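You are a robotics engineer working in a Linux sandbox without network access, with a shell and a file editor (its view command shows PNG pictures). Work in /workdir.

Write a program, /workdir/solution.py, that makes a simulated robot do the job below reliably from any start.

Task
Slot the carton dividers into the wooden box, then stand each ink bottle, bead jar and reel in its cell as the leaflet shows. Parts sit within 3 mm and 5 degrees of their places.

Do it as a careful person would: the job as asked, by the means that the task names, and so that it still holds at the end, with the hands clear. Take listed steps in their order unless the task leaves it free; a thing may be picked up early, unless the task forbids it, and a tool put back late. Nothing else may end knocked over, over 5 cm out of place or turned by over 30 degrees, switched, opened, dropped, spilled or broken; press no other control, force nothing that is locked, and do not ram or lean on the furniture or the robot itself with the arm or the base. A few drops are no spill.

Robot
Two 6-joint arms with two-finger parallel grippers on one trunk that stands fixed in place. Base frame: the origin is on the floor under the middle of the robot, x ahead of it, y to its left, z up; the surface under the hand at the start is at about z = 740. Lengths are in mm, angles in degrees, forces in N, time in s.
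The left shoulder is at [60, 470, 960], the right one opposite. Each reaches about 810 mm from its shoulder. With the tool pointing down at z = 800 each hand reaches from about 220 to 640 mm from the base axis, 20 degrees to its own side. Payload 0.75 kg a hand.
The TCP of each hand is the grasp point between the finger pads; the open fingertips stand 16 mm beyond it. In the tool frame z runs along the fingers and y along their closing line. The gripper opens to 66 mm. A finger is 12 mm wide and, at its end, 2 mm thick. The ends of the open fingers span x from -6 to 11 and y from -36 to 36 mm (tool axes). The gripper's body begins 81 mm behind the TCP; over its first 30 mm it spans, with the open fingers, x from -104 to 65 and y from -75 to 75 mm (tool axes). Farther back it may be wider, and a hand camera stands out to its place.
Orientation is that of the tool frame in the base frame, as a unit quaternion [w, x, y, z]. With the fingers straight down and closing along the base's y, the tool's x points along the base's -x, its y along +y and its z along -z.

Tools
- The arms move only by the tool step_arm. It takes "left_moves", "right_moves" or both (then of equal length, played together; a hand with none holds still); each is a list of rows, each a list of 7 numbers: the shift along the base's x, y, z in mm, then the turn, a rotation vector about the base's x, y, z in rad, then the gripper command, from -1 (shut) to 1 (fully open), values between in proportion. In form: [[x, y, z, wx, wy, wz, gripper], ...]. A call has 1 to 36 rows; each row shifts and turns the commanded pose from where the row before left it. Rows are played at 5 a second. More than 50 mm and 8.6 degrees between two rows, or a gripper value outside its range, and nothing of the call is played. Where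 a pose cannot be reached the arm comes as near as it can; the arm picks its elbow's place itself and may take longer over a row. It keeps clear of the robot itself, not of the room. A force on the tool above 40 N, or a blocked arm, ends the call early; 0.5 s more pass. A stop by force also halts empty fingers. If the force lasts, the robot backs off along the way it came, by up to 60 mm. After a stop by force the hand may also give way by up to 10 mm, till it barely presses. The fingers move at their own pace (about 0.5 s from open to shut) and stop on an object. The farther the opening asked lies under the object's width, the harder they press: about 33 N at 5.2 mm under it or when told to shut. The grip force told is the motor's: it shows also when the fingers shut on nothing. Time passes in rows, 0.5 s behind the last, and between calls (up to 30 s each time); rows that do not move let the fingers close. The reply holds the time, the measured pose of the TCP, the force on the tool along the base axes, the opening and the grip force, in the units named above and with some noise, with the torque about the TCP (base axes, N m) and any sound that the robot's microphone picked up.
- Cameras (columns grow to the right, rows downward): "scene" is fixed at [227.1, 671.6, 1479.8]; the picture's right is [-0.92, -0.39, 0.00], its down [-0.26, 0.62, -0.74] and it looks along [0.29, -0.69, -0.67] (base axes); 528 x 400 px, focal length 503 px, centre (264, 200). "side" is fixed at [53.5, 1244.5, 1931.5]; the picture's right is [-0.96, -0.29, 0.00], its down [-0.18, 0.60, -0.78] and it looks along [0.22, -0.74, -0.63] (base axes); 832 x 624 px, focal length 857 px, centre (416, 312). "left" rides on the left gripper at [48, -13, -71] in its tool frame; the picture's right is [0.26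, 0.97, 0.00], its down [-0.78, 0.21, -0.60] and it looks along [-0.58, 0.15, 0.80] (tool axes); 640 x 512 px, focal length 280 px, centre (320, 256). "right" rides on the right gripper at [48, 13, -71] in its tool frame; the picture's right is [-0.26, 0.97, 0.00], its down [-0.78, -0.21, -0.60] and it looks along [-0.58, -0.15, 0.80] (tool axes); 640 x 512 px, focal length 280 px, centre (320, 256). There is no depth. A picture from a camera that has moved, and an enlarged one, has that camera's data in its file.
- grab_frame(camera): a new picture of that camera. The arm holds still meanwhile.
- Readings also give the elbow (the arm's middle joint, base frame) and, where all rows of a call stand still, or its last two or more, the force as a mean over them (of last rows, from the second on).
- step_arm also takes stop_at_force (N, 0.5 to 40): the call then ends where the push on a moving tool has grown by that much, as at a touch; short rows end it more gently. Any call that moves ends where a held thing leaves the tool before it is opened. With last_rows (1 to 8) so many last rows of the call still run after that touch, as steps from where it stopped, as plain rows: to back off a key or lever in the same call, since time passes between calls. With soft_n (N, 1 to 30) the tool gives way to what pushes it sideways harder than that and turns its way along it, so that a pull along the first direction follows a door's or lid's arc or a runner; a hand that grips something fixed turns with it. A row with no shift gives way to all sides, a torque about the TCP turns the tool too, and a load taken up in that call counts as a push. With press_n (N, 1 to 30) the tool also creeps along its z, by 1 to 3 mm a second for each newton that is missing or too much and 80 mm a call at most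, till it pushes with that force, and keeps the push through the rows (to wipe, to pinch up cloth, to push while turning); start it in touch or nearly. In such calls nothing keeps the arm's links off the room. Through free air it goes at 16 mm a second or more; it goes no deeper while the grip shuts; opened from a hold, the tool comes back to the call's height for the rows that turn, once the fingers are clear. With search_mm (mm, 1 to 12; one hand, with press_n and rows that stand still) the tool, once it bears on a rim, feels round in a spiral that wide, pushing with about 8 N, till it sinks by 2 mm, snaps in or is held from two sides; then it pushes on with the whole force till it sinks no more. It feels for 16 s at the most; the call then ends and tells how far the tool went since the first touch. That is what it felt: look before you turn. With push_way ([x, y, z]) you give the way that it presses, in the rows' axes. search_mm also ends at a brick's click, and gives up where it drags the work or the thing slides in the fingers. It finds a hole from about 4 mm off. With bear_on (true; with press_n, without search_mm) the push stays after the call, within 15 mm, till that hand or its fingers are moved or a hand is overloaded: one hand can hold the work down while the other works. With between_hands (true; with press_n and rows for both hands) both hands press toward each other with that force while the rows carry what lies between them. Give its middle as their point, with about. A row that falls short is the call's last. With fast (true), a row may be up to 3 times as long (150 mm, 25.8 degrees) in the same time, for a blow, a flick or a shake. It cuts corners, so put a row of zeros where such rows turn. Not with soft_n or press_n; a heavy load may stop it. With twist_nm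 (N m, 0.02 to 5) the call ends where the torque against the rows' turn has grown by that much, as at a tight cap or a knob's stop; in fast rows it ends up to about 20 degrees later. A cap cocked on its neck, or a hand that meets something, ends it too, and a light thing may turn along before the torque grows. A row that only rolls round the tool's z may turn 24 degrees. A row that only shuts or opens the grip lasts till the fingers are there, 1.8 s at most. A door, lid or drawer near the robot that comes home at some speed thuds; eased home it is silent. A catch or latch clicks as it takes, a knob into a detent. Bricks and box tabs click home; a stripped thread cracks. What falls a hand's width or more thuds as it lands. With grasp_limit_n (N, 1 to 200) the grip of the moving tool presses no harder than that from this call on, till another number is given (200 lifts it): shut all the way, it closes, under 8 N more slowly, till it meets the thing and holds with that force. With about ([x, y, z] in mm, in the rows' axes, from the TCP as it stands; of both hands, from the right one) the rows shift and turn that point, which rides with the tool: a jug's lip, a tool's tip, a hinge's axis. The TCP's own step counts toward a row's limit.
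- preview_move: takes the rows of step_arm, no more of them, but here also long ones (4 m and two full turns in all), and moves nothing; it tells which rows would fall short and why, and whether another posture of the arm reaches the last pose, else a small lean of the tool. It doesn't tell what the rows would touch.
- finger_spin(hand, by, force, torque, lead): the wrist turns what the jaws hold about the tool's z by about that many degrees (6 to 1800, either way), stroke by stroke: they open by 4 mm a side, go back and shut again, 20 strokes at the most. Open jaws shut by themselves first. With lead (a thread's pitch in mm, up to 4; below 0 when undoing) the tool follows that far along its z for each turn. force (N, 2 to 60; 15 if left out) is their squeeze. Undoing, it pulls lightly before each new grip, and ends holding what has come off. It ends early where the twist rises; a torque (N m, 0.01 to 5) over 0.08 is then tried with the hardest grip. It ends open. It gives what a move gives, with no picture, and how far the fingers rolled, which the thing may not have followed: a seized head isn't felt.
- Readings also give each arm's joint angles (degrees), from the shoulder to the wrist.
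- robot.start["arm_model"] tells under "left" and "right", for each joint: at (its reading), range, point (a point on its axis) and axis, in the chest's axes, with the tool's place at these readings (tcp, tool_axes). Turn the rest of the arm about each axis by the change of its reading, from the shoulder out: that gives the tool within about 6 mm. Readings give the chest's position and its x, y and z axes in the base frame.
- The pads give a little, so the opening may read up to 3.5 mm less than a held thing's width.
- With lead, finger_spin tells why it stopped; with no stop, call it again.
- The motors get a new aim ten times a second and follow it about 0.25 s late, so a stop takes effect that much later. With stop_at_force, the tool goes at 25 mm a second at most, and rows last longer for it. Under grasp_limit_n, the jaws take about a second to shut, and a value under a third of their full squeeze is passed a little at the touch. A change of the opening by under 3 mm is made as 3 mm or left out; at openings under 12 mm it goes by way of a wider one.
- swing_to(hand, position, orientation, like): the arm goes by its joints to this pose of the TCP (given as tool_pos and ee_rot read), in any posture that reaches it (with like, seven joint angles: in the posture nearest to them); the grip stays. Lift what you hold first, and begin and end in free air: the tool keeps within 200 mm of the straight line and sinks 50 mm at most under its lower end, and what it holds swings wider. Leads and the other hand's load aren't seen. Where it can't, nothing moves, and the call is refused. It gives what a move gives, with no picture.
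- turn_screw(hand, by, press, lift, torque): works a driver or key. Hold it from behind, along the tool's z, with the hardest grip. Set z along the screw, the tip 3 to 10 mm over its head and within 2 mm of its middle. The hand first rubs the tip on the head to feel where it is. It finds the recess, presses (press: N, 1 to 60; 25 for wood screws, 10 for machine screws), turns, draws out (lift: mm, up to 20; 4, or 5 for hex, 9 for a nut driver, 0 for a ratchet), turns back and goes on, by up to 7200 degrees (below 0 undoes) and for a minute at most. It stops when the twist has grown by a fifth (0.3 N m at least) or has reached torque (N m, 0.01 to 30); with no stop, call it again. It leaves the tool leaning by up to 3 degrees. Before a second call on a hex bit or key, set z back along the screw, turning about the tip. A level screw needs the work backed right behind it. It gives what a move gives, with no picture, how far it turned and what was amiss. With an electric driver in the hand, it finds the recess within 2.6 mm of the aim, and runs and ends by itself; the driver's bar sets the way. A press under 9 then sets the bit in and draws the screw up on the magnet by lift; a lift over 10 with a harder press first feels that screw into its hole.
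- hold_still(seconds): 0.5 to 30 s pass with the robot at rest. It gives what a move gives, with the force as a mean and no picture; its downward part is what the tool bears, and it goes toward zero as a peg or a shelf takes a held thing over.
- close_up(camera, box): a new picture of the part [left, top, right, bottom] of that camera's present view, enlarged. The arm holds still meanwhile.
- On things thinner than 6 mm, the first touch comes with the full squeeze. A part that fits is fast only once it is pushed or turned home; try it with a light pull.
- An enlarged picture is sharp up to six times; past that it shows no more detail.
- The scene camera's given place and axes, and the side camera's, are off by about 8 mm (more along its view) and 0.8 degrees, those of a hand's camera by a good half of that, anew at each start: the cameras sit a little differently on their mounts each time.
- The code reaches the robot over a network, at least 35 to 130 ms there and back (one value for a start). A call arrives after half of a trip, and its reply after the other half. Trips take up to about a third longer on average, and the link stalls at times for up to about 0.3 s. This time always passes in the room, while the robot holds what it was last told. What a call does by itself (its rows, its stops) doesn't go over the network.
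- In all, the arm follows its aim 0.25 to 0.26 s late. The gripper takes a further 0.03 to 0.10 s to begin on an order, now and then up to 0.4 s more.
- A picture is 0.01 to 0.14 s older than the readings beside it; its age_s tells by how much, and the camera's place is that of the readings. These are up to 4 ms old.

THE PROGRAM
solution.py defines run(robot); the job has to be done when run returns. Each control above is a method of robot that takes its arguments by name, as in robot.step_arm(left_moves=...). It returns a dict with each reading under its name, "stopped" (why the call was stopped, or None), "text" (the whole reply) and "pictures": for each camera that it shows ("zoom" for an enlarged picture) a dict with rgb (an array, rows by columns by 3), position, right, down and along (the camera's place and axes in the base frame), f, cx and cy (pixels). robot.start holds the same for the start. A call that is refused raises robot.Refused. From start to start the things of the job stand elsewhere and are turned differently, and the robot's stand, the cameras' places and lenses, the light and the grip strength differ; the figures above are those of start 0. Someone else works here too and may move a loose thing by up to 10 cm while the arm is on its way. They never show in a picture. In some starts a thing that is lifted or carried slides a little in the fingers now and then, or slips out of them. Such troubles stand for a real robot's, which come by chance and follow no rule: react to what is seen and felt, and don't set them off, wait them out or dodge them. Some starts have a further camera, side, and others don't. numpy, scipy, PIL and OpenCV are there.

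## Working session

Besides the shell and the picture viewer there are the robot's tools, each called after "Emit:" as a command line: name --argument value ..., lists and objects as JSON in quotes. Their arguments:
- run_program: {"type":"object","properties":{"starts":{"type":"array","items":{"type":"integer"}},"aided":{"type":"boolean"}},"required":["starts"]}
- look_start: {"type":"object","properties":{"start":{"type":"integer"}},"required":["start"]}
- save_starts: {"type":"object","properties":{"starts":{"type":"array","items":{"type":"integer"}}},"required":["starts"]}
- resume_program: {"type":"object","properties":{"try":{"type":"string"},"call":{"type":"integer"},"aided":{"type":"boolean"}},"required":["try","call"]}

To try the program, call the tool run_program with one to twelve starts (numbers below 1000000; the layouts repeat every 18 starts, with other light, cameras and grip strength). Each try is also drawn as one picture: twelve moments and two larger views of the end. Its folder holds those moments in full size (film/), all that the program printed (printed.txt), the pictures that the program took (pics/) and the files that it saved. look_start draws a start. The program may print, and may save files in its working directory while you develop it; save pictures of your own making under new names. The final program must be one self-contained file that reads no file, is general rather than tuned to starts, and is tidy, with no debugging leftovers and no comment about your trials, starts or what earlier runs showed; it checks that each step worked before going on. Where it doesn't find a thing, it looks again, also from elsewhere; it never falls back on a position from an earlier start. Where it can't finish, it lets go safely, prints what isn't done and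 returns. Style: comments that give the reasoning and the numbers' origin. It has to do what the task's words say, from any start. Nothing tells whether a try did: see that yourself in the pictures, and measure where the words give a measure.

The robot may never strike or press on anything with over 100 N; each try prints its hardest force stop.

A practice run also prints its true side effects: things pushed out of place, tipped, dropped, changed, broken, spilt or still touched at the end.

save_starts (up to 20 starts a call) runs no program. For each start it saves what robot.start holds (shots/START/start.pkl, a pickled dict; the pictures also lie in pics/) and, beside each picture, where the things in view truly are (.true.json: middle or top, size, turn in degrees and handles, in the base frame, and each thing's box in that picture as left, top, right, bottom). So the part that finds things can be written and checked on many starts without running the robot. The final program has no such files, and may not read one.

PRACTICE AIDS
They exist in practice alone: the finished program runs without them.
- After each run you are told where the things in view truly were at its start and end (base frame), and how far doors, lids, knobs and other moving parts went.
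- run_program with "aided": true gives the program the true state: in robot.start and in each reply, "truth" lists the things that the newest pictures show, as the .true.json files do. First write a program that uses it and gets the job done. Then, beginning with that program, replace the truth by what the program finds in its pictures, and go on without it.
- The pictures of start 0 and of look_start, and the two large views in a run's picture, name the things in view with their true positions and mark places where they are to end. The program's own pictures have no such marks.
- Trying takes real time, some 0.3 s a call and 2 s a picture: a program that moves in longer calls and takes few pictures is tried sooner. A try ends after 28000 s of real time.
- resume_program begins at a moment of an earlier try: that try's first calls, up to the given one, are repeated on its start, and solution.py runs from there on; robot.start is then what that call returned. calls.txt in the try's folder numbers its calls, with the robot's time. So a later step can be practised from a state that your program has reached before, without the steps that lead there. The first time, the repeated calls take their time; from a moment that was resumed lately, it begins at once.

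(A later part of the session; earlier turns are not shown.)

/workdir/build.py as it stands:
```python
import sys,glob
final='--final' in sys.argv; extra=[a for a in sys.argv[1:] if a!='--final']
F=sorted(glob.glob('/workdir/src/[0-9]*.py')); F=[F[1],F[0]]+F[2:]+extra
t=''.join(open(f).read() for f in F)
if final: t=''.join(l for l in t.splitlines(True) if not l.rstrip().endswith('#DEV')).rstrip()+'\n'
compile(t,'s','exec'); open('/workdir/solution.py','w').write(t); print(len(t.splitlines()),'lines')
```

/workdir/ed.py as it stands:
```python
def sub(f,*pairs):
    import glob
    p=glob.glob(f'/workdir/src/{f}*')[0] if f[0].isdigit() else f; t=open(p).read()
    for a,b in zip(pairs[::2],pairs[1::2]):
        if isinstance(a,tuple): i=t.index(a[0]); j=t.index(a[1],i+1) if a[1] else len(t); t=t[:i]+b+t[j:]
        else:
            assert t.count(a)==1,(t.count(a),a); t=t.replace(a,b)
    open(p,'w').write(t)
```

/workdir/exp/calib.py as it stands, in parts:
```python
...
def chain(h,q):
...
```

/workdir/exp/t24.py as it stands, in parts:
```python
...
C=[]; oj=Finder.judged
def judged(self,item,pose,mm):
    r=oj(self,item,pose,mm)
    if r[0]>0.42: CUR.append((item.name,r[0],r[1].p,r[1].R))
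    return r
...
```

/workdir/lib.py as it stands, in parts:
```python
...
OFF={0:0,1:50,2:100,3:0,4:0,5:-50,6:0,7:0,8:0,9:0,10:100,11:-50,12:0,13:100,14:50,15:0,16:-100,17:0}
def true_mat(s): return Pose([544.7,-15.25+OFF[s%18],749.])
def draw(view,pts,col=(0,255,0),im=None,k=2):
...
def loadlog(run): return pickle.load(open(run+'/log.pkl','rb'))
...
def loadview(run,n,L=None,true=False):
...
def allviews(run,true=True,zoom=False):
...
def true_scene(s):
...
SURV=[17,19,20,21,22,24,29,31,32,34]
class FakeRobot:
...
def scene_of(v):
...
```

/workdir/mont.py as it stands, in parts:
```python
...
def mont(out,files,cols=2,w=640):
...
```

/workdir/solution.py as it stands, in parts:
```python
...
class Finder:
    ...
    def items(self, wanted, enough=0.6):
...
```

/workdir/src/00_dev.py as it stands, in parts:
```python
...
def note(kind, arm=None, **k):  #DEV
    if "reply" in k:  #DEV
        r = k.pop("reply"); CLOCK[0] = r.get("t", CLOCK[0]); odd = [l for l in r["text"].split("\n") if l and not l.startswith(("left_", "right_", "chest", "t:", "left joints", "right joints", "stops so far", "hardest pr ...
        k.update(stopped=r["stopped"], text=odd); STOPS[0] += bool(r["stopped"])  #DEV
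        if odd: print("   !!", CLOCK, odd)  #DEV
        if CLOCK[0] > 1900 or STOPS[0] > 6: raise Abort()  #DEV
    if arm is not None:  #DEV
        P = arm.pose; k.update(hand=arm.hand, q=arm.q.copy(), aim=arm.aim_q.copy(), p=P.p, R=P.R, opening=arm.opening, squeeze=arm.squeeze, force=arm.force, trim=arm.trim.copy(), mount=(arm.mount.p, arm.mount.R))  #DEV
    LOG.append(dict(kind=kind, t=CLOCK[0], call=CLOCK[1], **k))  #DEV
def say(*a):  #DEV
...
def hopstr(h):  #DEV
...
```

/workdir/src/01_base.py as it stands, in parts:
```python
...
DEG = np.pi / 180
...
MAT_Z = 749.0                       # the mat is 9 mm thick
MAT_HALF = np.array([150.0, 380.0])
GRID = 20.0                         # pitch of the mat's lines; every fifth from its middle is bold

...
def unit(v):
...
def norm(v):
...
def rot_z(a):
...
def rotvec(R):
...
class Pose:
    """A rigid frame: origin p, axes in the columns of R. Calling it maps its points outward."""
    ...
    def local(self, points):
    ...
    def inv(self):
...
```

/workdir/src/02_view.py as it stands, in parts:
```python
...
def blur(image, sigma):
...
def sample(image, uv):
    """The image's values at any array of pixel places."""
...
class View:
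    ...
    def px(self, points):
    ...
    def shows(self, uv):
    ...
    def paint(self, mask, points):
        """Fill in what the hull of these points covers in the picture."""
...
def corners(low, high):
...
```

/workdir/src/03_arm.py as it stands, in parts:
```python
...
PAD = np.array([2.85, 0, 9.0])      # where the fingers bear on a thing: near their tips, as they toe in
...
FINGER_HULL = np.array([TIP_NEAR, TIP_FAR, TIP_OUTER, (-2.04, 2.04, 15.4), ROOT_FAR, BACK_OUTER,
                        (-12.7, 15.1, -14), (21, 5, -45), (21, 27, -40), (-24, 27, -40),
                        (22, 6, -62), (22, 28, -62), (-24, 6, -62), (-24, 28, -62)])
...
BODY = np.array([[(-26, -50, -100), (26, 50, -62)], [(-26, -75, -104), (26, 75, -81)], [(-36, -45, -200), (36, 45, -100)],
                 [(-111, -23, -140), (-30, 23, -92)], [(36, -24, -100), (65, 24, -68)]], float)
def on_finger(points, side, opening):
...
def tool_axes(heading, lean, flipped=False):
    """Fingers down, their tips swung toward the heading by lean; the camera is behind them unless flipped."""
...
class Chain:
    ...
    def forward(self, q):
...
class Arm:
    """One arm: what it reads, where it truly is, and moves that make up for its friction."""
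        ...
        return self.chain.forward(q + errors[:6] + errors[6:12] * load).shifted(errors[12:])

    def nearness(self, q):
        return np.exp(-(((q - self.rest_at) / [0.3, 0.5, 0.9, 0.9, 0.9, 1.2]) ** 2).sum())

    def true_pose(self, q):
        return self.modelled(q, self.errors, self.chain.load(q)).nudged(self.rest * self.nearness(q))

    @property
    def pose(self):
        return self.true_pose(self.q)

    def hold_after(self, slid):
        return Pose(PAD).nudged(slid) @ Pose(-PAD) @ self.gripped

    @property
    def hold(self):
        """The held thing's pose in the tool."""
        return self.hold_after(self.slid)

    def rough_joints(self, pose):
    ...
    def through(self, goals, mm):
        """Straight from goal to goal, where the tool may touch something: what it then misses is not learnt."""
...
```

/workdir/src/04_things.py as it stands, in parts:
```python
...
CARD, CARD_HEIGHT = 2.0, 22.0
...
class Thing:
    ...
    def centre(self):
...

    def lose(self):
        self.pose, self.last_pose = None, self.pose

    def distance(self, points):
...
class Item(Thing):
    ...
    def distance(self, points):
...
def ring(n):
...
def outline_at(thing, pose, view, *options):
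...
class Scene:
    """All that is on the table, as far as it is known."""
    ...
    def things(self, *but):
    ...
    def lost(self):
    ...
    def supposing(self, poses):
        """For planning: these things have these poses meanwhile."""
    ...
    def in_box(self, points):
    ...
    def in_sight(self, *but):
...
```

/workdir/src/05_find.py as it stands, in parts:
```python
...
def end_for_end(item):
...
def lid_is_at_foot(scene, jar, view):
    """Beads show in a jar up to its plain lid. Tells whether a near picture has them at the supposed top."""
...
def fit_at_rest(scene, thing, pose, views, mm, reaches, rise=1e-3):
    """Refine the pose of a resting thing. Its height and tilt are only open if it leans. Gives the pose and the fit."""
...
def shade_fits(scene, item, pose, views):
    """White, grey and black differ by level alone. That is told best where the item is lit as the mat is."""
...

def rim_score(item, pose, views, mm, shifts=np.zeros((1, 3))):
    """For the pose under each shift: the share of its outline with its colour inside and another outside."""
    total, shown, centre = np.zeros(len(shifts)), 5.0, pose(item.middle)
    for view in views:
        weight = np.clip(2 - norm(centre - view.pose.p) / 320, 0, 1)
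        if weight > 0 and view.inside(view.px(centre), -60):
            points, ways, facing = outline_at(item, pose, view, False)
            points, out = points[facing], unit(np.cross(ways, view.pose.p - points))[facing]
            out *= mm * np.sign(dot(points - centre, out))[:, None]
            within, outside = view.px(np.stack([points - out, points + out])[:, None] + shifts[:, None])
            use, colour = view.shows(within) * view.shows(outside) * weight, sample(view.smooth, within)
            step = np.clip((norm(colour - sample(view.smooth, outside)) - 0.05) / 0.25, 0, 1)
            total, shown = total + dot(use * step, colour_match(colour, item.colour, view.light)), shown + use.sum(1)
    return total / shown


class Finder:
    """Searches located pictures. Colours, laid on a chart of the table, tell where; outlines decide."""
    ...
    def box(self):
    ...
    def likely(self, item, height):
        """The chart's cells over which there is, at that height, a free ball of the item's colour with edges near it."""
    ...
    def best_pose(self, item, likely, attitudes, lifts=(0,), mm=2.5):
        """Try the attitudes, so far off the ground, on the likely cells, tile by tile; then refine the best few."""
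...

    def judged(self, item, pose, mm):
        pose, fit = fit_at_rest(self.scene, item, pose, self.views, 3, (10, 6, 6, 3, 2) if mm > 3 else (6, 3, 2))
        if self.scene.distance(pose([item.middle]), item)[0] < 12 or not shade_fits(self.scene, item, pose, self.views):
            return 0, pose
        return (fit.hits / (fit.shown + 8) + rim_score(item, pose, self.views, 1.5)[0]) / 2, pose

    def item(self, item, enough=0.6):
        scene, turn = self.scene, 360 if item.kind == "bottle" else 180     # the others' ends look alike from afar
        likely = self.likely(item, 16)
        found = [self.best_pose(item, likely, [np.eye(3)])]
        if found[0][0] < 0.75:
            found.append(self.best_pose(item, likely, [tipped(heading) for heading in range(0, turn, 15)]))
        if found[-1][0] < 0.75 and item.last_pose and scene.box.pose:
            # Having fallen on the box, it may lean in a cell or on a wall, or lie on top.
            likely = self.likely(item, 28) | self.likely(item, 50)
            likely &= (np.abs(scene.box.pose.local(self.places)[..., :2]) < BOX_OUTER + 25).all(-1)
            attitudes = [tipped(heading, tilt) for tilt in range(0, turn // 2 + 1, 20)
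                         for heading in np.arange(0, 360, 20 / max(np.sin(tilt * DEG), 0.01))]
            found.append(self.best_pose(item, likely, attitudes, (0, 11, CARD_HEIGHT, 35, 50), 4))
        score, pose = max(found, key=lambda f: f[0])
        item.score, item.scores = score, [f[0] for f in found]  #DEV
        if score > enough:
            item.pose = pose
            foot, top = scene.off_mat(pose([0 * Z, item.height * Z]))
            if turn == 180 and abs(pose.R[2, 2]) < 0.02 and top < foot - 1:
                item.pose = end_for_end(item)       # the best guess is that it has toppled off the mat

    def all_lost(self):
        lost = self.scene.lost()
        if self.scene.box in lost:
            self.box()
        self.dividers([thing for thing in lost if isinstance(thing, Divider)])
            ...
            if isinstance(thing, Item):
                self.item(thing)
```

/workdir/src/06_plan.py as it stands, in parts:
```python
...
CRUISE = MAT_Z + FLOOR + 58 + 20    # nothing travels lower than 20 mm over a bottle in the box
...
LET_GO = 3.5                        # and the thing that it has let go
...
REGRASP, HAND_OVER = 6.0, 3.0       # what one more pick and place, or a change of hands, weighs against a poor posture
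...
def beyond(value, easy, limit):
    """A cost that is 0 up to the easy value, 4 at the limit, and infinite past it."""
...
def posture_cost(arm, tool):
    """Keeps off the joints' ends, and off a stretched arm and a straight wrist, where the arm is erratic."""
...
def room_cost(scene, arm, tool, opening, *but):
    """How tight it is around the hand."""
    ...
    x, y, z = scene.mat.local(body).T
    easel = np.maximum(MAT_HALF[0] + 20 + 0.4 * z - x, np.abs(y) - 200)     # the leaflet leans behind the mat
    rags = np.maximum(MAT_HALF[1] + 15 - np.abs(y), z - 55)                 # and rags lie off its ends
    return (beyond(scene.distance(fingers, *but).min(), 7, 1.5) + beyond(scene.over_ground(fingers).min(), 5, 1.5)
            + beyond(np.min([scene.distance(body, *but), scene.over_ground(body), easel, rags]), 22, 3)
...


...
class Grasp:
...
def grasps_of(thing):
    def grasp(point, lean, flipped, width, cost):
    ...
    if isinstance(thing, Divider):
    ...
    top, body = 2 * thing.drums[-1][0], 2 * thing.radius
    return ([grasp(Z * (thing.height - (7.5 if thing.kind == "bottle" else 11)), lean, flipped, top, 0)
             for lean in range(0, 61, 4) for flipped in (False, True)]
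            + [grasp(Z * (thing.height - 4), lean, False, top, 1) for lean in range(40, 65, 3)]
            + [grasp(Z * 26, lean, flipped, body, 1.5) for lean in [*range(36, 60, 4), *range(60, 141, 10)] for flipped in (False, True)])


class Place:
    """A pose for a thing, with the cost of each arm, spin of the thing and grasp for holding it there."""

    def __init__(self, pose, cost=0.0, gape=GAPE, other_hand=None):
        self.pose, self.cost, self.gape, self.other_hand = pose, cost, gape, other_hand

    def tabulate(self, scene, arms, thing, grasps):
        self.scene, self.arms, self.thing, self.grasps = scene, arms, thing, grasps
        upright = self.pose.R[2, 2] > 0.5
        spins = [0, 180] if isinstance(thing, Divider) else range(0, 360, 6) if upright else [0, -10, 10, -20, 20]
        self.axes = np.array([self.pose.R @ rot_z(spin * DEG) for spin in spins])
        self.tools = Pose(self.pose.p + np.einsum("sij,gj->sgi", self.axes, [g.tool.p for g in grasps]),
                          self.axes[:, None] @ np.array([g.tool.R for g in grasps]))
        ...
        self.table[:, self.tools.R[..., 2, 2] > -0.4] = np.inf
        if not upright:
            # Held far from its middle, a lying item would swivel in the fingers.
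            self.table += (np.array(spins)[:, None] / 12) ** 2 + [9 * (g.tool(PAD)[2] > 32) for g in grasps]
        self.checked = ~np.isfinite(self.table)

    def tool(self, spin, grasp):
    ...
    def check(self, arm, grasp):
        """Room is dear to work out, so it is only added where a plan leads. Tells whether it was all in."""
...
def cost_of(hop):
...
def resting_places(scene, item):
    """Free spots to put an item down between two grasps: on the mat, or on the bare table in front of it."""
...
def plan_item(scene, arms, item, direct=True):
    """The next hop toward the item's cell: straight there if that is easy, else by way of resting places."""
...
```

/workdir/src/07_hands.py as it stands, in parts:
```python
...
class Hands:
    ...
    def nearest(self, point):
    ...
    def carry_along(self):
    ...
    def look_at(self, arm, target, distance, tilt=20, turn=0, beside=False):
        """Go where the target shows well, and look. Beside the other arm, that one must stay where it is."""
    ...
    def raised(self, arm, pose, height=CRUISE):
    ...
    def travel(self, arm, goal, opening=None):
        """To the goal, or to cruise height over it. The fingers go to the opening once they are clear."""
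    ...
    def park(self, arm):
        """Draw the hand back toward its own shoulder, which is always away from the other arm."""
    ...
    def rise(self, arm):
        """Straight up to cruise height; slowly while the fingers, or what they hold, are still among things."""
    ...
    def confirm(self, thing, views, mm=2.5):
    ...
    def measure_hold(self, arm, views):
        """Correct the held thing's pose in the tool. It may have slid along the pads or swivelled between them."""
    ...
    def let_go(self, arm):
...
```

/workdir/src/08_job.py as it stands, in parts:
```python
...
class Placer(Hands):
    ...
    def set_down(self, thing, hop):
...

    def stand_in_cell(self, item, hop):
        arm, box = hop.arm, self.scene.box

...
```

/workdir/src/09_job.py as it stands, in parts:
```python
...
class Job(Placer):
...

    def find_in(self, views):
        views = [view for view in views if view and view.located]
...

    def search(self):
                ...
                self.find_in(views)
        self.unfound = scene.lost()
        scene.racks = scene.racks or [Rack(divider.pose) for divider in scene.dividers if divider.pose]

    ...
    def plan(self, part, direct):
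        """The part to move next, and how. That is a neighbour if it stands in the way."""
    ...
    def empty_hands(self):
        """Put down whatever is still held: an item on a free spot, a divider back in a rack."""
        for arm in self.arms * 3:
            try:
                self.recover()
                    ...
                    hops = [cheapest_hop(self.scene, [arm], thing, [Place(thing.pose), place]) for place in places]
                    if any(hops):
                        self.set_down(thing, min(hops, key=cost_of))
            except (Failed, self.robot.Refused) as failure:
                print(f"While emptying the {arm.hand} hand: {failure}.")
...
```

```bash
cd /workdir; ./py - <<'E'
from ed import sub
sub('05',
'def rim_score(item, pose, views, mm, shifts=np.zeros((1, 3))):','def rim_score(item, pose, views, mm, shifts=np.zeros((1, 3)), in_sight=None):',
'''            out *= mm * np.sign''','''            weight = weight * in_sight(view, points) if in_sight else weight
            out *= mm * np.sign''',
('    def judged(self','    def item(self'),
'''    def judged(self, item, pose, mm):
        scene = self.scene
        pose, fit = fit_at_rest(scene, item, pose, self.views, 3, (10, 6, 6, 3, 2) if mm > 3 else (6, 3, 2))
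        core = pose(np.concatenate([ring(8) * 8 + Z * z for z in np.arange(8, item.height - 7, 5)]))
        if scene.distance(core, item).min() < 3.5 or not shade_fits(scene, item, pose, self.views):
            return 0, pose
        # The leaflet and the rags are full of colours and edges, so a match there means less.
        x, y, _ = scene.mat.local(pose(item.middle))
        cluttered = abs(y) > RAGS or (x > EASEL[0] and abs(y) < EASEL[1])
        rim = rim_score(item, pose, self.views, 1.5, in_sight=scene.in_sight(item))[0]
        return (fit.hits / (fit.shown + 8) + rim) / 2 - 0.15 * cluttered, pose

''',
'def item(self, item, enough=0.6):','def item(self, item, enough):',
'''            found.append(self.best_pose(item, likely, attitudes, (0, 11, CARD_HEIGHT, 35, 50), 4))
''','''            score, pose = self.best_pose(item, likely, attitudes, (0, 11, CARD_HEIGHT, 35, 50), 4)
            found.append((score - 0.06, pose))      # so much more freedom always fits a little better
''',
'def all_lost(self):','def all_lost(self, enough):','self.item(thing)','self.item(thing, enough)')
sub('01','''GRID = 20.0 ''','''EASEL = (170.0, 200.0)              # the leaflet leans back from this far behind the mat's middle, this far to each side
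RAGS = 395.0                        # they lie off both ends of the mat
GRID = 20.0 ''')
sub('06',('    easel = np.maximum(','    return (beyond(scene.distance(fingers'),
'''    easel, rags = np.maximum(EASEL[0] + 0.4 * z - x, np.abs(y) - EASEL[1]), np.maximum(RAGS - np.abs(y), z - 55)
''',
('        upright = self.pose.R[2, 2] > 0.5','        self.tools = '),
'''        lies = abs(self.pose.R[2, 2]) < 0.5
        step = 180 if isinstance(thing, Divider) else 10 if lies else 6
        self.axes = np.array([self.pose.R @ rot_z(spin * DEG) for spin in range(0, 360, step)])
        # The hand comes straight down, so the fingers have to close along a line that is about level.
        roll = np.abs(np.arcsin(self.axes[:, 2, 1])) / DEG
        usable = (roll < 21) & (self.axes[:, 2, 0] < 0.9) | (np.arange(len(roll)) == 0)
        self.axes, roll = self.axes[usable], roll[usable]
''',
('        if not upright:','        self.checked ='),
'''        # Held far from its middle, a lying item may swivel in the fingers.
        self.table += (roll[:, None] / 12) ** 2 + [9 * lies * (abs(g.tool(PAD)[2] - 26) > 6) for g in grasps]
''',
('    return ([grasp(Z * (thing.height - (7.5','class Place'),
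'''    return ([grasp(Z * (thing.height - (7.5 if thing.kind == "bottle" else 11)), lean, flipped, top, 0)
             for lean in range(0, 61, 4) for flipped in (False, True)]
            + [grasp(Z * (thing.height - 4), lean, False, top, 1) for lean in range(40, 65, 3)]
            + [grasp(Z * 26, lean, flipped, body, 1.5) for lean in [*range(36, 60, 4), *range(60, 141, 10)] for flipped in (False, True)]
            # Of one that has fallen into a cell, only an end may stick out.
            + [grasp(Z * height, lean, flipped, width, REGRASP) for flipped in (False, True)
               for height, width, leans in ((thing.height - 8, top, (70, 80, 90)), (10, body, range(90, 181, 10))) for lean in leans])


''')
sub('09',
('    def find_in(self','        self.unfound = scene.lost()'),
'''    def find_in(self, views, enough):
        views = [view for view in views if view and view.located]
        if views:
            Finder(self.scene, views).all_lost(enough)
        say("found; lost:", [t.name for t in self.scene.lost()], np.array([getattr(t, "score", 0) for t in self.scene.items]))  #DEV

    def search(self):
        """Look for all that is missing: where it last was, then everywhere, from other angles each time.

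        Chance likenesses score up to 0.62, so a poor match only counts once there is no better one anywhere.
        """
        scene = self.scene
        for thing in scene.lost():
            if thing.last_pose and not thing.pose:
                spot = np.r_[thing.last_pose(thing.middle)[:2], MAT_Z + 20]
                arms = self.arms if scene.in_box(spot) else self.nearest(spot)[:1]
                self.find_in([self.look_at(arm, spot, 270, 10, turn) for arm in arms for turn in (20, -45)], 0.68)
        for _ in range(2):
            if scene.lost():
                views, (shift, swing) = [], ((0, 0), (50, -35), (-30, 30))[self.tours % 3]
                for arm in self.arms:
                    views += [self.look_at(arm, scene.mat([x + shift, -arm.sign * (y - shift), 20]), 290, 10, turn + swing)
                              for x, y, turn in self.TOUR]
                    self.park(arm)
                self.tours += 1
                self.find_in(views, 0.53)
''')
E
cat > exp/t7.py <<'E'
from lib import *
import time
for s in map(int,sys.argv[1:]) if sys.argv[1:] else SURV:
    V=allviews(f'runs/008_start{s}'); T=true_scene(s); S=Scene(T.mat); t0=time.time(); F=Finder(S,V)
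    F.all_lost(.53); B=S.box.pose
    print(s,'t %.0f'%(time.time()-t0),'box',B and (np.round(B.p[:2]),round(rotvec(B.R)[2]/DEG,1)),'div',[d.pose and round(float(norm(np.r_[(d.pose.p[0]-425)%40-20,d.pose.p[1]-245-OFF[s%18]])),1) for d in S.dividers],'sc',np.array([i.score for i in S.items]),'black',S.items[-1].pose and S.items[-1].centre.round())
    for a,b in zip(S.items,T.items):
        if a.pose is None: print('   MISSING',a.name)
        elif b.pose is not None and (norm(a.centre-b.centre)>1.5 or a.pose.R[:,2]@b.pose.R[:,2]<.99): print('   off',a.name,a.centre,b.centre,a.pose.R[:,2]@b.pose.R[:,2])
E
(./py exp/t7.py 17 19 20 21 22 > /tmp/a.txt 2>&1 & ./py exp/t7.py 24 29 31 32 34 > /tmp/b.txt 2>&1; wait; cat /tmp/a.txt /tmp/b.txt)
./py - <<'E'
from lib import *
for s,n,c in ((36,158,'purple'),(59,160,'orange'),(62,144,'teal'),(63,145,'teal'),(66,140,'orange'),(0,150,'pink'),(0,138,'teal'),(69,129,'orange')):
    run=f'runs/016_start{s}'; L=loadlog(run); V=[loadview(run,k,L) for k in range(n-3,n+1)]; S=scene_of(V[-1]); F=Finder(S,V)
    for it in S.items:
        if not it.pose: it.last_pose=Pose(); F.item(it,.6)
    jar=[i for i in S.items if i.colour==c][0]; o=[]
    for view in V:
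        toward = unit(jar.pose.local(view.pose.p) * [1, 1, 0]) * jar.radius
        speckle=norm(view.smooth - blur(view.smooth, 3)); am=[]
        for z0 in (3.5,20,37):
            band = jar.pose(np.array([rot_z(a * DEG) @ toward + Z * z for a in range(-50, 51, 4) for z in np.arange(z0, z0+6.5, 0.8)]))
            uv=view.px(band); use=view.shows(uv)&S.in_sight(jar)(view,band); am.append(np.median(sample(speckle, uv[use])) if use.sum() > 40 else np.nan)
        o.append('%d°'%(np.arccos(unit(view.pose.p-jar.centre)@jar.pose.R[:,2])/DEG)+str((np.array(am)*100).round(1)))
    print(s,c,np.round(jar.scores,2),*o)
E
```

```text
17 t 33 box (array([525., -15.]), np.float64(-0.0)) div [0.1, 0.1, 0.1, 0.2, 0.1] sc [0.9  0.89 0.82 0.82 0.61 0.79 0.73 0.92 0.88 0.89 0.73 0.86] black [ 323. -245.  766.]
19 t 11 box (array([525.,  35.]), np.float64(0.0)) div [0.1, 0.1, 0.2, 0.2, 0.1] sc [0.93 0.9  0.87 0.96 0.9  0.77 0.86 0.91 0.88 0.94 0.85 0.86] black [ 345. -257.  766.]
20 t 16 box (array([525.,  85.]), np.float64(-0.0)) div [0.1, 0.1, 0.1, 0.1, 0.0] sc [0.94 0.88 0.71 0.83 0.85 0.74 0.73 0.89 0.89 0.96 0.77 0.91] black [ 399. -204.  775.]
21 t 25 box (array([525., -15.]), np.float64(0.0)) div [0.1, 0.1, 0.1, 0.1, 0.2] sc [0.92 0.9  0.75 0.84 0.89 0.8  0.77 0.87 0.85 0.88 0.73 0.82] black [ 377. -373.  766.]
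22 t 14 box (array([525., -15.]), np.float64(0.0)) div [0.1, 0.1, 0.1, 0.1, 0.1] sc [0.91 0.88 0.91 0.82 0.8  0.73 0.74 0.88 0.82 0.85 0.81 0.75] black [ 440. -237.  775.]
24 t 13 box (array([525., -15.]), np.float64(0.0)) div [0.1, 0.0, 0.1, 0.2, 0.1] sc [0.91 0.86 0.92 0.82 0.89 0.73 0.79 0.89 0.89 0.95 0.75 0.75] black [ 461. -353.  775.]
29 t 14 box (array([525., -65.]), np.float64(0.0)) div [0.0, 0.1, 0.1, 0.1, 0.1] sc [0.91 0.93 0.93 0.81 0.88 0.69 0.84 0.91 0.88 0.85 0.76 0.88] black [ 337. -307.  766.]
31 t 27 box (array([525.,  85.]), np.float64(0.0)) div [0.1, 0.0, 0.1, 0.1, 0.0] sc [0.92 0.89 0.81 0.74 0.54 0.82 0.77 0.88 0.88 0.88 0.63 0.92] black [ 348. -185.  756.]
   off pink jar [ 357.14 -275.13  763.5 ] [ 351. -282.  757.] 6.123233995736766e-17
32 t 21 box (array([525.,  35.]), np.float64(0.0)) div [0.1, 0.1, 0.1, 0.2, 0.1] sc [0.94 0.9  0.83 0.82 0.93 0.76 0.79 0.84 0.89 0.93 0.74 0.9 ] black [ 353. -298.  756.]
34 t 10 box (array([ 525., -115.]), np.float64(0.0)) div [0.0, 0.0, 0.1, 0.1, 0.0] sc [0.92 0.93 0.82 0.89 0.92 0.84 0.84 0.89 0.9  0.94 0.78 0.89] black [ 285. -391.  766.]
36 purple [0.43 0.47 0.88] 37°[37.6 14.3  5.9] 19°[50.3 21.3 10. ] 34°[26.2 16.2  6. ] 24°[41.6 13.8  8. ]
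59 orange [0.52 0.64 0.86] 27°[31.2 14.9 28.2] 34°[24.4 12.3 18. ] 52°[17.6 20.6  5.4] 47°[13.6 14.2 11.6]
62 teal [0.37 0.   0.81] 24°[43.8 13.  12.2] 8°[56.2 70.3 51. ] 32°[42.9 14.  10.3] 20°[63.4 20.3 11.4]
63 teal [0.4  0.   0.74] 57°[10.1 15.8 15.3] 52°[16.  16.9 13.6] 25°[20.1 14.  11.6] 38°[19.8 14.8 15.6]
66 orange [0.42 0.62 0.88] 20°[26.3 13.2 14.1] 4°[27.7 29.1 30.2] 27°[34.4 17.3 14.5] 9°[44.9 52.9 21. ]Traceback (most recent call last):
  File "<stdin>", line 8, in <module>
AttributeError: 'NoneType' object has no attribute 'local'
```

```bash
cd /workdir; ./py - <<'E'
from lib import *
from mont import mont
ims=[]
for s in (31,17):
    V=allviews(f'runs/008_start{s}'); T=true_scene(s); it=T.items[4]
    V=[v for v in V if v.shows(v.px(it.centre)) and norm(v.pose.p-it.centre)<500]
    F=Finder(T,V); sc,p=F.judged(it,it.pose,2.5); print(s,sc,fit_at_rest(T,it,p,V,1,(2,))[1].share,[round(rim_score(it,p,[v],1.5)[0],2) for v in V],p(it.middle)-it.centre)
    lk=F.likely(it,16); print(lk.sum(),norm(F.places[lk]-it.centre*[1,1,0]-740*Z).min())
    for v in V[:4]:
        pts,_,f=outline_at(it,p,v); im=draw(v,pts[f],k=4); c=(v.px(it.centre)*4).astype(int).clip(200,None); ims.append(im[c[1]-200:c[1]+200,c[0]-200:c[0]+200]); print(v.light,v.rgb[c[1]//4,c[0]//4])
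mont('pics/m.png',ims,4,400)
E
./py - <<'E'
from lib import *
R=[]
for run in sorted(glob.glob('runs/015_*')):
    L=loadlog(run); o=[]
    for l in L:
        if l['kind']=='view' and l.get('zoom'):
            z=[t[0][2] if t else 0 for t in l['things'][10:14]]
            if max(z)>800:
                view=loadview(run,l['n'],L); S=scene_of(view); jar=S.items[4+int(np.argmax(z))]
                ot=[k for k in L if k['kind']=='view' and k['n']==l['n']+1][0]
                for points in [corners(*block) for block in BODY] + [on_finger(FINGER_HULL, s, ot['opening']) for s in (-1, 1)]: view.paint(view.hidden, Pose(ot['p'],ot['R'])(points))
                toward = unit(jar.pose.local(view.pose.p) * [1, 1, 0]) * jar.radius
                speckle=norm(view.smooth - blur(view.smooth, 3)); am=[]
                for z0 in (3.5,37):
                    band = jar.pose(np.array([rot_z(a * DEG) @ toward + Z * z for a in range(-50, 51, 4) for z in np.arange(z0, z0+6.5, 0.8)]))
                    uv=view.px(band); use=view.shows(uv)&S.in_sight(jar)(view,band); am.append(np.median(sample(speckle, uv[use])) if use.sum() > 40 else np.nan)
                o.append('%s %.2f'%(jar.colour[:3],am[1]/am[0]))
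    print(run,*o)
E
```

```text
31 0.0 0.0 [] [0. 0. 0.]
runs/015_start59 tea nan pur 0.26 pin 0.46 ora 0.21
runs/015_start61 tea 0.21 pur 0.11 pin 0.83 ora 0.24
runs/015_start62 tea 0.08 pur 0.14 pin 0.12 ora 0.09
runs/015_start63 tea 0.10 pur 0.09 pin 0.12 ora 0.16
runs/015_start65 tea 0.18 pur 0.16 pin 0.31 ora 0.18
runs/015_start66 tea 0.21 pur 0.25 pin 0.25 ora 0.18
runs/015_start69 tea 0.11 pur 0.12 pin 0.19 ora 0.20
runs/015_start71 tea nan pur 0.18 pin 0.27 ora 0.16
runs/015_start74 tea nan tea nan pur 0.17 pin 0.34 ora 0.19
runs/015_start78
runs/015_start82 tea 0.10 pur nan pin 0.09 ora nan
runs/015_start85 tea 0.14 pur 0.17 pin 0.27 ora 0.23 ora 0.19Traceback (most recent call last):
  File "<stdin>", line 8, in <module>
    return umr_minimum(a, axis, None, out, keepdims, initial, where)
ValueError: zero-size array to reduction operation minimum which has no identity
```

View /workdir/pics/m.png

```text
The path /workdir/pics/m.png does not exist. Please provide a valid path.
```

```bash
cd /workdir; ./py - <<'E'
from ed import sub
sub('09',
('''        for _ in range(2):
            if scene.lost():''','        self.unfound = scene.lost()'),
'''        views = []
        for enough in (0.62, 0.52):
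            if scene.lost():
                shift, swing = ((0, 0), (50, -35), (-30, 30))[self.tours % 3]
                for arm in self.arms:
                    views += [self.look_at(arm, scene.mat([x + shift, -arm.sign * (y - shift), 20]), 290, 10, turn + swing)
                              for x, y, turn in self.TOUR]
                    self.park(arm)
                self.tours += 1
                self.find_in(views, enough)
''')
sub('05','''def lid_is_at_foot(scene, jar, view):
    """Beads show in a jar up to its plain lid. Tells whether a near picture has them at the supposed top."""
''','''def lid_is_at_foot(scene, jar, view):
    """Beads show in a jar up to its plain lid. Tells whether a picture from the side has them at the supposed top."""
    if not jar.name.endswith("jar") or abs(unit(view.pose.p - jar.centre) @ jar.pose.R[:, 2]) > 0.8:
        return False
''')
sub('07','''if thing.name.endswith("jar") and not thing.stands and lid_is_at_foot(self.scene, thing, view):''',
'''if abs(thing.pose.R[2, 2]) < 0.5 and lid_is_at_foot(self.scene, thing, view):''',
'''        self.confirm(self.scene.box, views, 1.2)
        return self.measure_hold(arm, views)
''','''        self.confirm(self.scene.box, views, 1.2)
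        seen = self.measure_hold(arm, views)
        if seen and arm.held.pose.p[2] > CRUISE - 15 and lid_is_at_foot(self.scene, arm.held, views[0]):
            arm.gripped = arm.gripped @ arm.held.pose.inv() @ end_for_end(arm.held)
            self.carry_along()
        return seen
''')
E
cat exp/t12.py; cat > exp/t26.py <<'E'
from lib import *
import time
# plans for the askew items of run 016 (others in box: none / earlier ones in order)
for s in map(int,sys.argv[1:]):
    run=f'runs/016_start{s}'; L=loadlog(run); T=[l for l in L if l['kind']=='truth']; known={}
    for l in T[3::4]:
        V=[loadview(run,n,L,True) for n in range(l['n']-3,l['n']+1)]; S=scene_of(V[-1]); W=true_mat(s)@Pose(*V[-1].l['mat']).inv()
        for t in S.things(): t.pose=W@t.pose
        for it in S.items:
            if it.name in known: it.pose=known[it.name]
        it=[i for i in S.items if i.name==l['name']][0]; it.last_pose=Pose()
        Finder(S,V).item(it,.6); known[it.name]=it.pose
        job=Job(FakeRobot(s),S); n=job.order.index(it); o=[]
        for sup in ({i:None for i in S.items if i.name in known and i is not it},):
          with S.supposing(sup):
           for early in ({}, {e:S.box.pose@e.home for e in job.order[:n] if norm(S.box.pose(e.home.p)-it.centre)>38}):
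            with S.supposing({**early,it:it.pose}):
                for k in range(4):
                    m,h=job.plan(it,True); o.append(('' if m is it else m.colour+' ')+hopstr(h))
                    if not h or h.last: break
                    m.pose=h.end
                o.append('|')
        print(s,it.name,'%.2f'%it.score,round(np.arccos(it.pose.R[2,2])/DEG),*o,flush=True)
E
(./py exp/t26.py 0 18 36 54 59 > /tmp/a.txt 2>&1 & ./py exp/t26.py 61 62 63 66 69 > /tmp/b.txt 2>&1; wait; cat /tmp/a.txt /tmp/b.txt)
```

```text
from lib import *
import time
class Dry(Job):
    def recover(s): pass
    def search(s): s.unfound=s.scene.lost()
    def check_box(s): pass
    def know_hand(s,a): pass
    def carry_out(s,part,hop):
        if isinstance(part,Item): O.append(part.name.split()[0]+':'+hopstr(hop).replace(' x0','').replace(' h17','').replace(' ',''))
        for a in s.arms: a.held=None
        part.pose=hop.end
        if isinstance(part,Divider) and not hop.last:
            t=hop.arm.partner; h=plan_taking_over(s.scene,t,part,hop.end,hop.end@hop.grasp.tool); part.pose=h.start
            t.held,t.width,t.gripped=part,2.,h.grasp.tool.inv()
FakeRobot.Refused=KeyError
import lib; lib.say=lambda *a: O.append('[%s %.1f %.1f]'%(a[1].split()[0],a[2],a[3]))
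for s in map(int,sys.argv[1:]):
    S,A=full_scene(s); t0=time.time(); O=[]; J=Dry(FakeRobot(s),S); J.work()
    print(s,*O,'UNDONE',[p.name for p in J.undone() if p.pose],'%.0fs'%(time.time()-t0),flush=True)
0 green bottle 0.74 0 R32f x0 h50>(0.3) | R32f x0 h50>(0.3) |
0 teal jar 0.75 0 L28 x0 h36>(0.4) | L28 x0 h36>(0.4) |
0 white reel 0.88 0 L20f x0 h41>(0.1) | L24 x0 h41>(0.3) |
0 pink jar 0.83 0 L20f x0 h36>(0.2) | L20 x0 h36>(0.3) |
18 brown reel 0.81 52 L28f x0 h41>(0.2) | L28f x0 h41>(0.2) |
18 blue bottle 0.77 0 R24f x0 h50>(0.1) | R24f x0 h50>(0.1) |
18 white reel 0.88 53 L64 x0 h48>(5.2) | L64 x0 h48>(6.0) |
18 green bottle 0.64 0 R32f x0 h50>(0.3) | R32f x0 h50>(0.3) |
36 yellow bottle 0.86 0 L36f x0 h50>(0.7) | L36f x0 h50>(0.7) |
36 white reel 0.89 0 L12f x0 h41>(0.0) | L16 x0 h41>(0.1) |
36 green bottle 0.72 0 R32f x0 h50>(0.3) | R32f x0 h50>(0.3) |
36 purple jar 0.88 55 R20f x0 h36>(0.2) | R20 x0 h36>(0.4) |
54 white reel 0.82 32 L12f x0 h41>(0.0) | L12 x0 h41>(0.1) |
Traceback (most recent call last):
  File "/workdir/exp/t26.py", line 16, in <module>
    for early in ({}, {e:S.box.pose@e.home for e in job.order[:n] if norm(S.box.pose(e.home.p)-it.centre)>38}):
                                                                                               ^^^^^^^^^
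  File "/workdir/src/04_things.py", line 28, in centre
    return self.pose(self.middle)
           ~~~~~~~~~^^^^^^^^^^^^^
TypeError: 'NoneType' object is not callable
61 brown reel 0.82 0 L20f x0 h41>(0.1) | L20f x0 h41>(0.1) |
61 green bottle 0.71 48 L8f x0 h50>344,44(7.3) R32f x0 h50>(0.3) | R60f x0 h50>(11.6) |
61 yellow bottle 0.82 0 L36f x0 h50>(0.6) | L36f x0 h50>(0.6) |
61 grey reel 0.85 52 L28f x0 h41>(0.2) | brown R24 x0 h41>444,-175(6.7) L28f x0 h41>(0.2) |
62 yellow bottle 0.86 0 L36f x0 h50>(0.6) | L36f x0 h50>(0.6) |
62 grey reel 0.87 52 L28f x0 h41>(0.2) | brown R24 x0 h41>444,-175(6.7) L28f x0 h41>(0.2) |
62 teal jar 0.81 46 L24 x0 h36>(2.6) | L24 x0 h36>(2.6) |
62 white reel 0.91 0 L12f x0 h41>(0.0) | L12 x0 h41>(0.1) |
63 white reel 0.87 57 R28f x0 h41>(1.7) | brown L20f x0 h41>444,144(6.3) L90f x0 h44>534,118L(33.2) L40f x0 h26>534,144(8.4) L12f x0 h41>(0.0) |
Traceback (most recent call last):
  File "/workdir/exp/t26.py", line 16, in <module>
    for early in ({}, {e:S.box.pose@e.home for e in job.order[:n] if norm(S.box.pose(e.home.p)-it.centre)>38}):
                                                                                               ^^^^^^^^^
  File "/workdir/src/04_things.py", line 28, in centre
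    return self.pose(self.middle)
           ~~~~~~~~~^^^^^^^^^^^^^
TypeError: 'NoneType' object is not callable
```

```bash
cd /workdir; ./py - <<'E'
from ed import sub
sub('05','''        core = pose(np.concatenate([ring(8) * 8 + Z * z for z in np.arange(8, item.height - 7, 5)]))
''','''        core = pose(np.concatenate([ring(8) * (r - 8) + Z * z for r, low, high, _, _ in item.drums
                                    for z in np.arange(8, item.height - 7, 5) if low <= z < high]))     # 8 mm under its skin
''')
E
(./py exp/t26.py 54 59 > /tmp/a.txt 2>&1 & ./py exp/t26.py 63 66 69 > /tmp/b.txt 2>&1; wait; cat /tmp/a.txt /tmp/b.txt)
```

```text
54 white reel 0.82 32 L12f x0 h41>(0.0) | L12 x0 h41>(0.1) |
54 blue bottle 0.81 62 R90f x0 h50>489,-200L(41.9) R52 x0 h26>474,-175(9.0) R24f x0 h50>(0.1) | green R40 x0 h50>474,-175(9.5) R90f x0 h50>609,-189L(44.3) R60 x0 h25>614,-235(10.7) R24f x0 h50>(0.1) |
54 yellow bottle 0.90 0 L36f x0 h50>(0.6) | L36f x0 h50>(0.6) |
54 green bottle 0.82 90 R120f x0 h26>489,-200L(25.0) R52 x0 h26>474,-175(9.2) R32f x0 h50>(0.3) | R120f x0 h26>489,-200L(25.0) R52 x0 h26>474,-175(9.2) R32f x0 h50>(0.3) |
59 blue bottle 0.81 64 R64 x0 h54>(16.0) | R70f x0 h50>469,109L(48.9) L36f x0 h26>444,94(8.6) R36f x0 h50>(0.5) |
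59 grey reel 0.88 50 R20f x0 h41>(0.1) | brown R12 x0 h41>444,-225(6.4) R20f x0 h41>(0.1) |
59 red bottle 0.74 45 L12f x0 h50>444,94(6.7) L36f x0 h50>(0.6) | L12f x0 h50>444,94(6.7) L36f x0 h50>(0.6) |
59 orange jar 0.86 51 R52f x0 h36>(1.5) | R52 x0 h43>(3.5) |
63 white reel 0.87 57 R28f x0 h41>(1.7) | brown L20f x0 h41>444,144(6.3) L90f x0 h44>534,118L(33.2) L40f x0 h26>534,144(8.4) L12f x0 h41>(0.0) |
63 red bottle 0.74 79 NONE | NONE |
Traceback (most recent call last):
  File "/workdir/exp/t26.py", line 16, in <module>
    for early in ({}, {e:S.box.pose@e.home for e in job.order[:n] if norm(S.box.pose(e.home.p)-it.centre)>38}):
                                                                                               ^^^^^^^^^
  File "/workdir/src/04_things.py", line 28, in centre
    return self.pose(self.middle)
           ~~~~~~~~~^^^^^^^^^^^^^
TypeError: 'NoneType' object is not callable
```

```bash
cd /workdir; ./py - <<'E'
from ed import sub
sub('06','(thing.height - 8, top, (70, 80, 90)), (10, body, range(90, 181, 10))','(thing.height - 8, top, range(70, 131, 10)), (10, body, range(60, 181, 10))')
E
sed -i 's/Finder(S,V).item(it,.6); known\[it.name\]=it.pose/Finder(S,V).item(it,.6); known[it.name]=it.pose\n        if not it.pose: print("NOT FOUND",it.name,it.scores); continue/' exp/t26.py
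(./py exp/t26.py 63 > /tmp/a.txt 2>&1 & ./py exp/t26.py 66 69 > /tmp/b.txt 2>&1; wait; cat /tmp/a.txt /tmp/b.txt)
```

```text
63 white reel 0.87 57 R28f x0 h41>(1.7) | brown L20f x0 h41>444,144(6.3) L90f x0 h44>534,118L(33.2) L40f x0 h26>534,144(8.4) L12f x0 h41>(0.0) |
63 red bottle 0.74 79 L100f x0 h50>469,159L(47.9) L36f x0 h26>444,144(8.3) L28f x0 h50>(0.2) | L100f x0 h50>469,159L(47.9) L36f x0 h26>444,144(8.3) L28f x0 h50>(0.2) |
NOT FOUND teal jar [np.float64(0.3179496081440254), 0, -0.06]
63 brown reel 0.81 55 L20f x0 h41>(0.1) | L28f x0 h41>(0.5) |
66 orange jar 0.88 45 R12f x0 h36>(0.3) | purple R24f x0 h36>594,-175(6.7) R12f x0 h36>(0.3) |
66 yellow bottle 0.84 0 L36f x0 h50>(0.5) | L36f x0 h50>(0.5) |
66 red bottle 0.77 0 L28f x0 h50>(0.3) | L28f x0 h50>(0.3) |
66 grey reel 0.80 0 R12f x0 h41>(0.0) | R16 x0 h41>(0.1) |
69 green bottle 0.69 47 R28f x0 h50>(3.2) | R28f x0 h50>(3.2) |
69 blue bottle 0.74 47 R60 x0 h50>(4.8) | R64 x0 h54>(7.3) |
69 grey reel 0.86 0 R16f x0 h41>(0.0) | R24 x0 h41>(0.5) |
69 orange jar 0.80 0 R16f x0 h36>(0.1) | R16 x0 h36>(0.1) |
```

```bash
cd /workdir; ./py - <<'E'
from ed import sub
sub('05',
('        core = pose(np.concatenate','    def item(self'),
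'''        if scene.distance(pose([item.middle]), item)[0] < 12 or not shade_fits(scene, item, pose, self.views):
            return 0, pose
        # A match means less if it cuts 5 mm into another thing, or lies among the leaflet's and the rags' many edges.
        core = np.concatenate([ring(8) * (r - 8) + Z * z for r, low, high, _, _ in item.drums
                               for z in np.arange(8, item.height - 7, 5) if low <= z < high])
        x, y, _ = scene.mat.local(pose(item.middle))
        doubtful = scene.distance(pose(core), item).min() < 3 or abs(y) > RAGS or (x > EASEL[0] and abs(y) < EASEL[1])
        rim = rim_score(item, pose, self.views, 1.5, in_sight=scene.in_sight(item))[0]
        return (fit.hits / (fit.shown + 8) + rim) / 2 - 0.14 * doubtful, pose

''')
sub('04','''    @property
    def stands(self):
        return self.pose.R[2, 2] > 0.9

''','','''    def lose(self):''','''    @property
    def stands(self):
        return self.pose.R[2, 2] > 0.9

    def lose(self):''')
sub('08','''    def stand_in_cell(self''','''    def lay_down(self, arm):
        """The last resort: lower the thing onto a free spot, however it sits in the fingers."""
        thing, scene = arm.held, self.scene
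        for place, lean in itertools.product(resting_places(scene, thing), (0, 20, 40)):
            spot, toward = place.pose.p, place.pose.p - arm.chain.shoulder
            R = tool_axes(np.arctan2(toward[1], toward[0]), lean * DEG)
            tool = self.raised(arm, Pose(spot - R @ arm.hold(thing.middle), R), spot[2] + 2)
            if (np.isfinite(posture_cost(arm, tool) + room_cost(scene, arm, tool, arm.width + 2 * LET_GO, thing))
                    and scene.distance((tool @ arm.hold)(thing.skin), thing).min() > 8):
                self.travel(arm, tool)
                self.check(arm, arm.through([tool], 5))
                self.let_go(arm)
                thing.lose()
                self.rise(arm)
                return

    def stand_in_cell(self''')
sub('09','''        for arm in self.arms * 3:
            try:''','''        for attempt, arm in itertools.product(range(4), self.arms):
            try:''',
'''                    if any(hops):
                        self.set_down(thing, min(hops, key=cost_of))
''','''                    if any(hops) and attempt < 2:
                        self.set_down(thing, min(hops, key=cost_of))
                    else:
                        self.lay_down(arm)
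''')
E
cat > exp/inject.py <<'E'


_play = Arm.play
_st = dict(rng=None, n=0, done=set())
def play(self, aims, grips):
    if _st["rng"] is None: _st["rng"] = np.random.default_rng(int(abs(self.robot.start["pictures"]["scene"]["rgb"][:50].sum())))
    rng = _st["rng"]
    if isinstance(self.held, Item) and len(aims) > 6 and self.pose.p[2] > CRUISE and _st["n"] < 4 and self.held.name not in _st["done"] and max(grips) < 1 \
            and norm(self.chain.forward(aims[-1]).p[:2] - self.chain.forward(self.q).p[:2]) > 40 and rng.random() < 0.33:
        _st["n"] += 1; _st["done"].add(self.held.name)
        k = int(rng.integers(max(0, len(aims) - 6), len(aims))); aims = list(aims) + [aims[-1]] * 7
        grips = [0] * k + [self.width + 9] * 3 + [0] * (len(aims) - k - 3); say("INJECT", self.held.name, len(aims) - 7 - k)
    return _play(self, aims, grips)
Arm.play = play
E
sed -i 's/CLOCK\[0\] > 1900/CLOCK[0] > 2500/' src/00_dev.py
(./py exp/t12.py 1 2 3 4 6 0 5 > /tmp/a.txt 2>&1 & ./py exp/t12.py 11 13 14 17 16 10 > /tmp/b.txt 2>&1; wait; cut -c1-700 /tmp/a.txt /tmp/b.txt | sed 's/[a-z]*:[LR][0-9f]*h[0-9]*>(0\.[0-9]) //g'); python3 build.py exp/inject.py
```

```text
1 [red 7.4 7.4] [pink 6.7 4.2] pink:R0h36>314,4(6.7) [brown 9.7 5.3] brown:L48h41>464,194(11.7) green:R40h50>(1.2) red:R36fh50>334,-75(7.4) blue:R130h26>444,-224L(24.1) blue:R60h25>444,-125(9.3) teal:L40h43>(2.6) white:R40h48>(5.4) UNDONE [] 24s
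2 [red 7.0 7.0] [brown 10.9 6.7] brown:L52h48>464,244(13.1) yellow:R48fh26>434,-75(11.1) green:R80fh26>463,-75L(18.7) green:R36fh26>434,-75(8.3) red:R36fh50>434,-75(7.0) blue:R40fh50>(1.0) teal:L48fh36>(4.3) purple:L32h36>(2.6) pink:R0h36>314,4(6.7) white:L46h48>(4.7) UNDONE [] 31s
3 yellow:R48fh26>434,-185(10.4) green:R90fh26>459,-199L(18.2) green:R36fh26>434,-185(8.5) red:R46h54>(3.9) teal:R40fh36>(1.2) pink:R52fh26>444,-225(16.1) pink:R40h43>(2.9) orange:L40h43>(5.6) white:R40h48>(4.4) UNDONE [] 27s
4 green:R120fh26>434,-194L(25.6) green:R60h25>434,-165(9.5) red:R46h54>(4.2) teal:L43h43>(4.3) pink:R40h43>(2.9) orange:R32h36>(1.4) white:R32h41>(1.2) UNDONE [] 18s
6 [brown 8.2 7.3] green:R120h10>430,-150L(50.4) green:R60h25>444,-175(9.3) red:R46h54>(5.0) pink:R40h43>(2.9) brown:L52fh41>(8.2) white:R32h41>(1.2) UNDONE [] 17s
0 [red 7.2 6.2] red:R46h54>(7.2) teal:L40fh36>(1.5) purple:R32fh36>(1.2) pink:R40h43>(2.9) orange:L40h43>(5.5) white:R32h41>(1.2) UNDONE [] 11s
5 red:R40h50>(1.0) teal:L40fh36>(1.9) pink:R32h36>(1.3) white:R40h48>(3.8) UNDONE [] 7s
11 green:R110h10>449,-260L(47.1) green:R44fh26>434,-235(8.6) red:R40h50>(1.2) purple:R28fh36>(1.0) pink:R32h36>(1.3) UNDONE [] 15s
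13 [teal 9.4 9.4] [white 7.2 6.1] green:R48fh50>(3.4) red:L44fh50>(2.4) blue:R40fh50>(1.0) teal:R49h43>(9.4) purple:R40fh36>(1.5) pink:R90fh26>465,-137L(18.3) pink:R36fh26>314,4(8.6) orange:L32h36>(1.3) brown:L40fh41>(1.4) grey:R90fh26>470,-75L(18.0) grey:R36fh26>444,-75(8.4) white:R32fh41>314,4(7.2) black:R48fh26>444,-75(10.1) UNDONE [] 34s
14 [red 6.8 6.8] [teal inf 8.1] teal:L52h43>464,194(14.5) red:R16fh50>314,4(6.8) pink:L44fh36>(3.2) orange:L40h43>(3.0) grey:R130h26>467,-208L(23.0) grey:R36fh26>444,-125(8.3) white:R40h48>(3.0) black:R48fh26>444,-125(12.5) UNDONE [] 26s
17 [teal 6.8 4.5] red:R46h54>(4.3) teal:R43h43>(6.8) pink:R40h43>(2.9) grey:R130h26>467,-188L(22.1) grey:R36fh26>444,-175(8.3) white:R32h41>(1.2) UNDONE [] 19s
16 orange:R32fh36>(1.1) brown:L40fh41>(1.8) UNDONE [] 6s
10 [red 7.6 7.6] [teal 7.5 7.5] [purple inf 6.2] purple:L49h43>464,244(12.5) green:R48fh50>(3.3) red:R40fh50>444,-75(7.6) blue:R40h50>(1.2) teal:R46h43>(7.5) pink:L40fh36>(2.8) brown:R40fh41>(1.8) white:L40fh41>(2.8) UNDONE [] 19s
2243 lines
```

```bash
cd /workdir; ./py - <<'E'
from ed import sub
sub('09','if hop is None and not any(arm.held for arm in self.arms):','if cost_of(hop) > 5 * REGRASP and not any(arm.held for arm in self.arms):',
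'helps = plan_item(scene, self.arms, part, direct)','helps = cost_of(plan_item(scene, self.arms, part, direct)) + 2 * REGRASP < cost_of(hop)')
E
(./py exp/t12.py 6 > /tmp/a.txt 2>&1 & ./py exp/t12.py 11 > /tmp/b.txt 2>&1; wait; cut -c1-700 /tmp/a.txt /tmp/b.txt | sed 's/[a-z]*:[LR][0-9f]*h[0-9]*>(0\.[0-9]) //g'); python3 build.py exp/inject.py
```

```text
6 [brown 8.2 7.3] grey:R20fh41>444,-175(6.3) green:R130h26>505,-315L(35.4) green:R60h25>314,4(16.9) red:R46h54>(5.0) pink:R40h43>(2.9) brown:L52fh41>(8.2) white:R32h41>(1.2) UNDONE [] 44s
11 grey:R8fh41>434,-235(6.3) green:R120h26>450,69L(26.2) green:L48fh26>464,94(9.5) red:R40h50>(1.2) purple:R28fh36>(1.0) pink:R32h36>(1.3) UNDONE [] 20s
2243 lines
```

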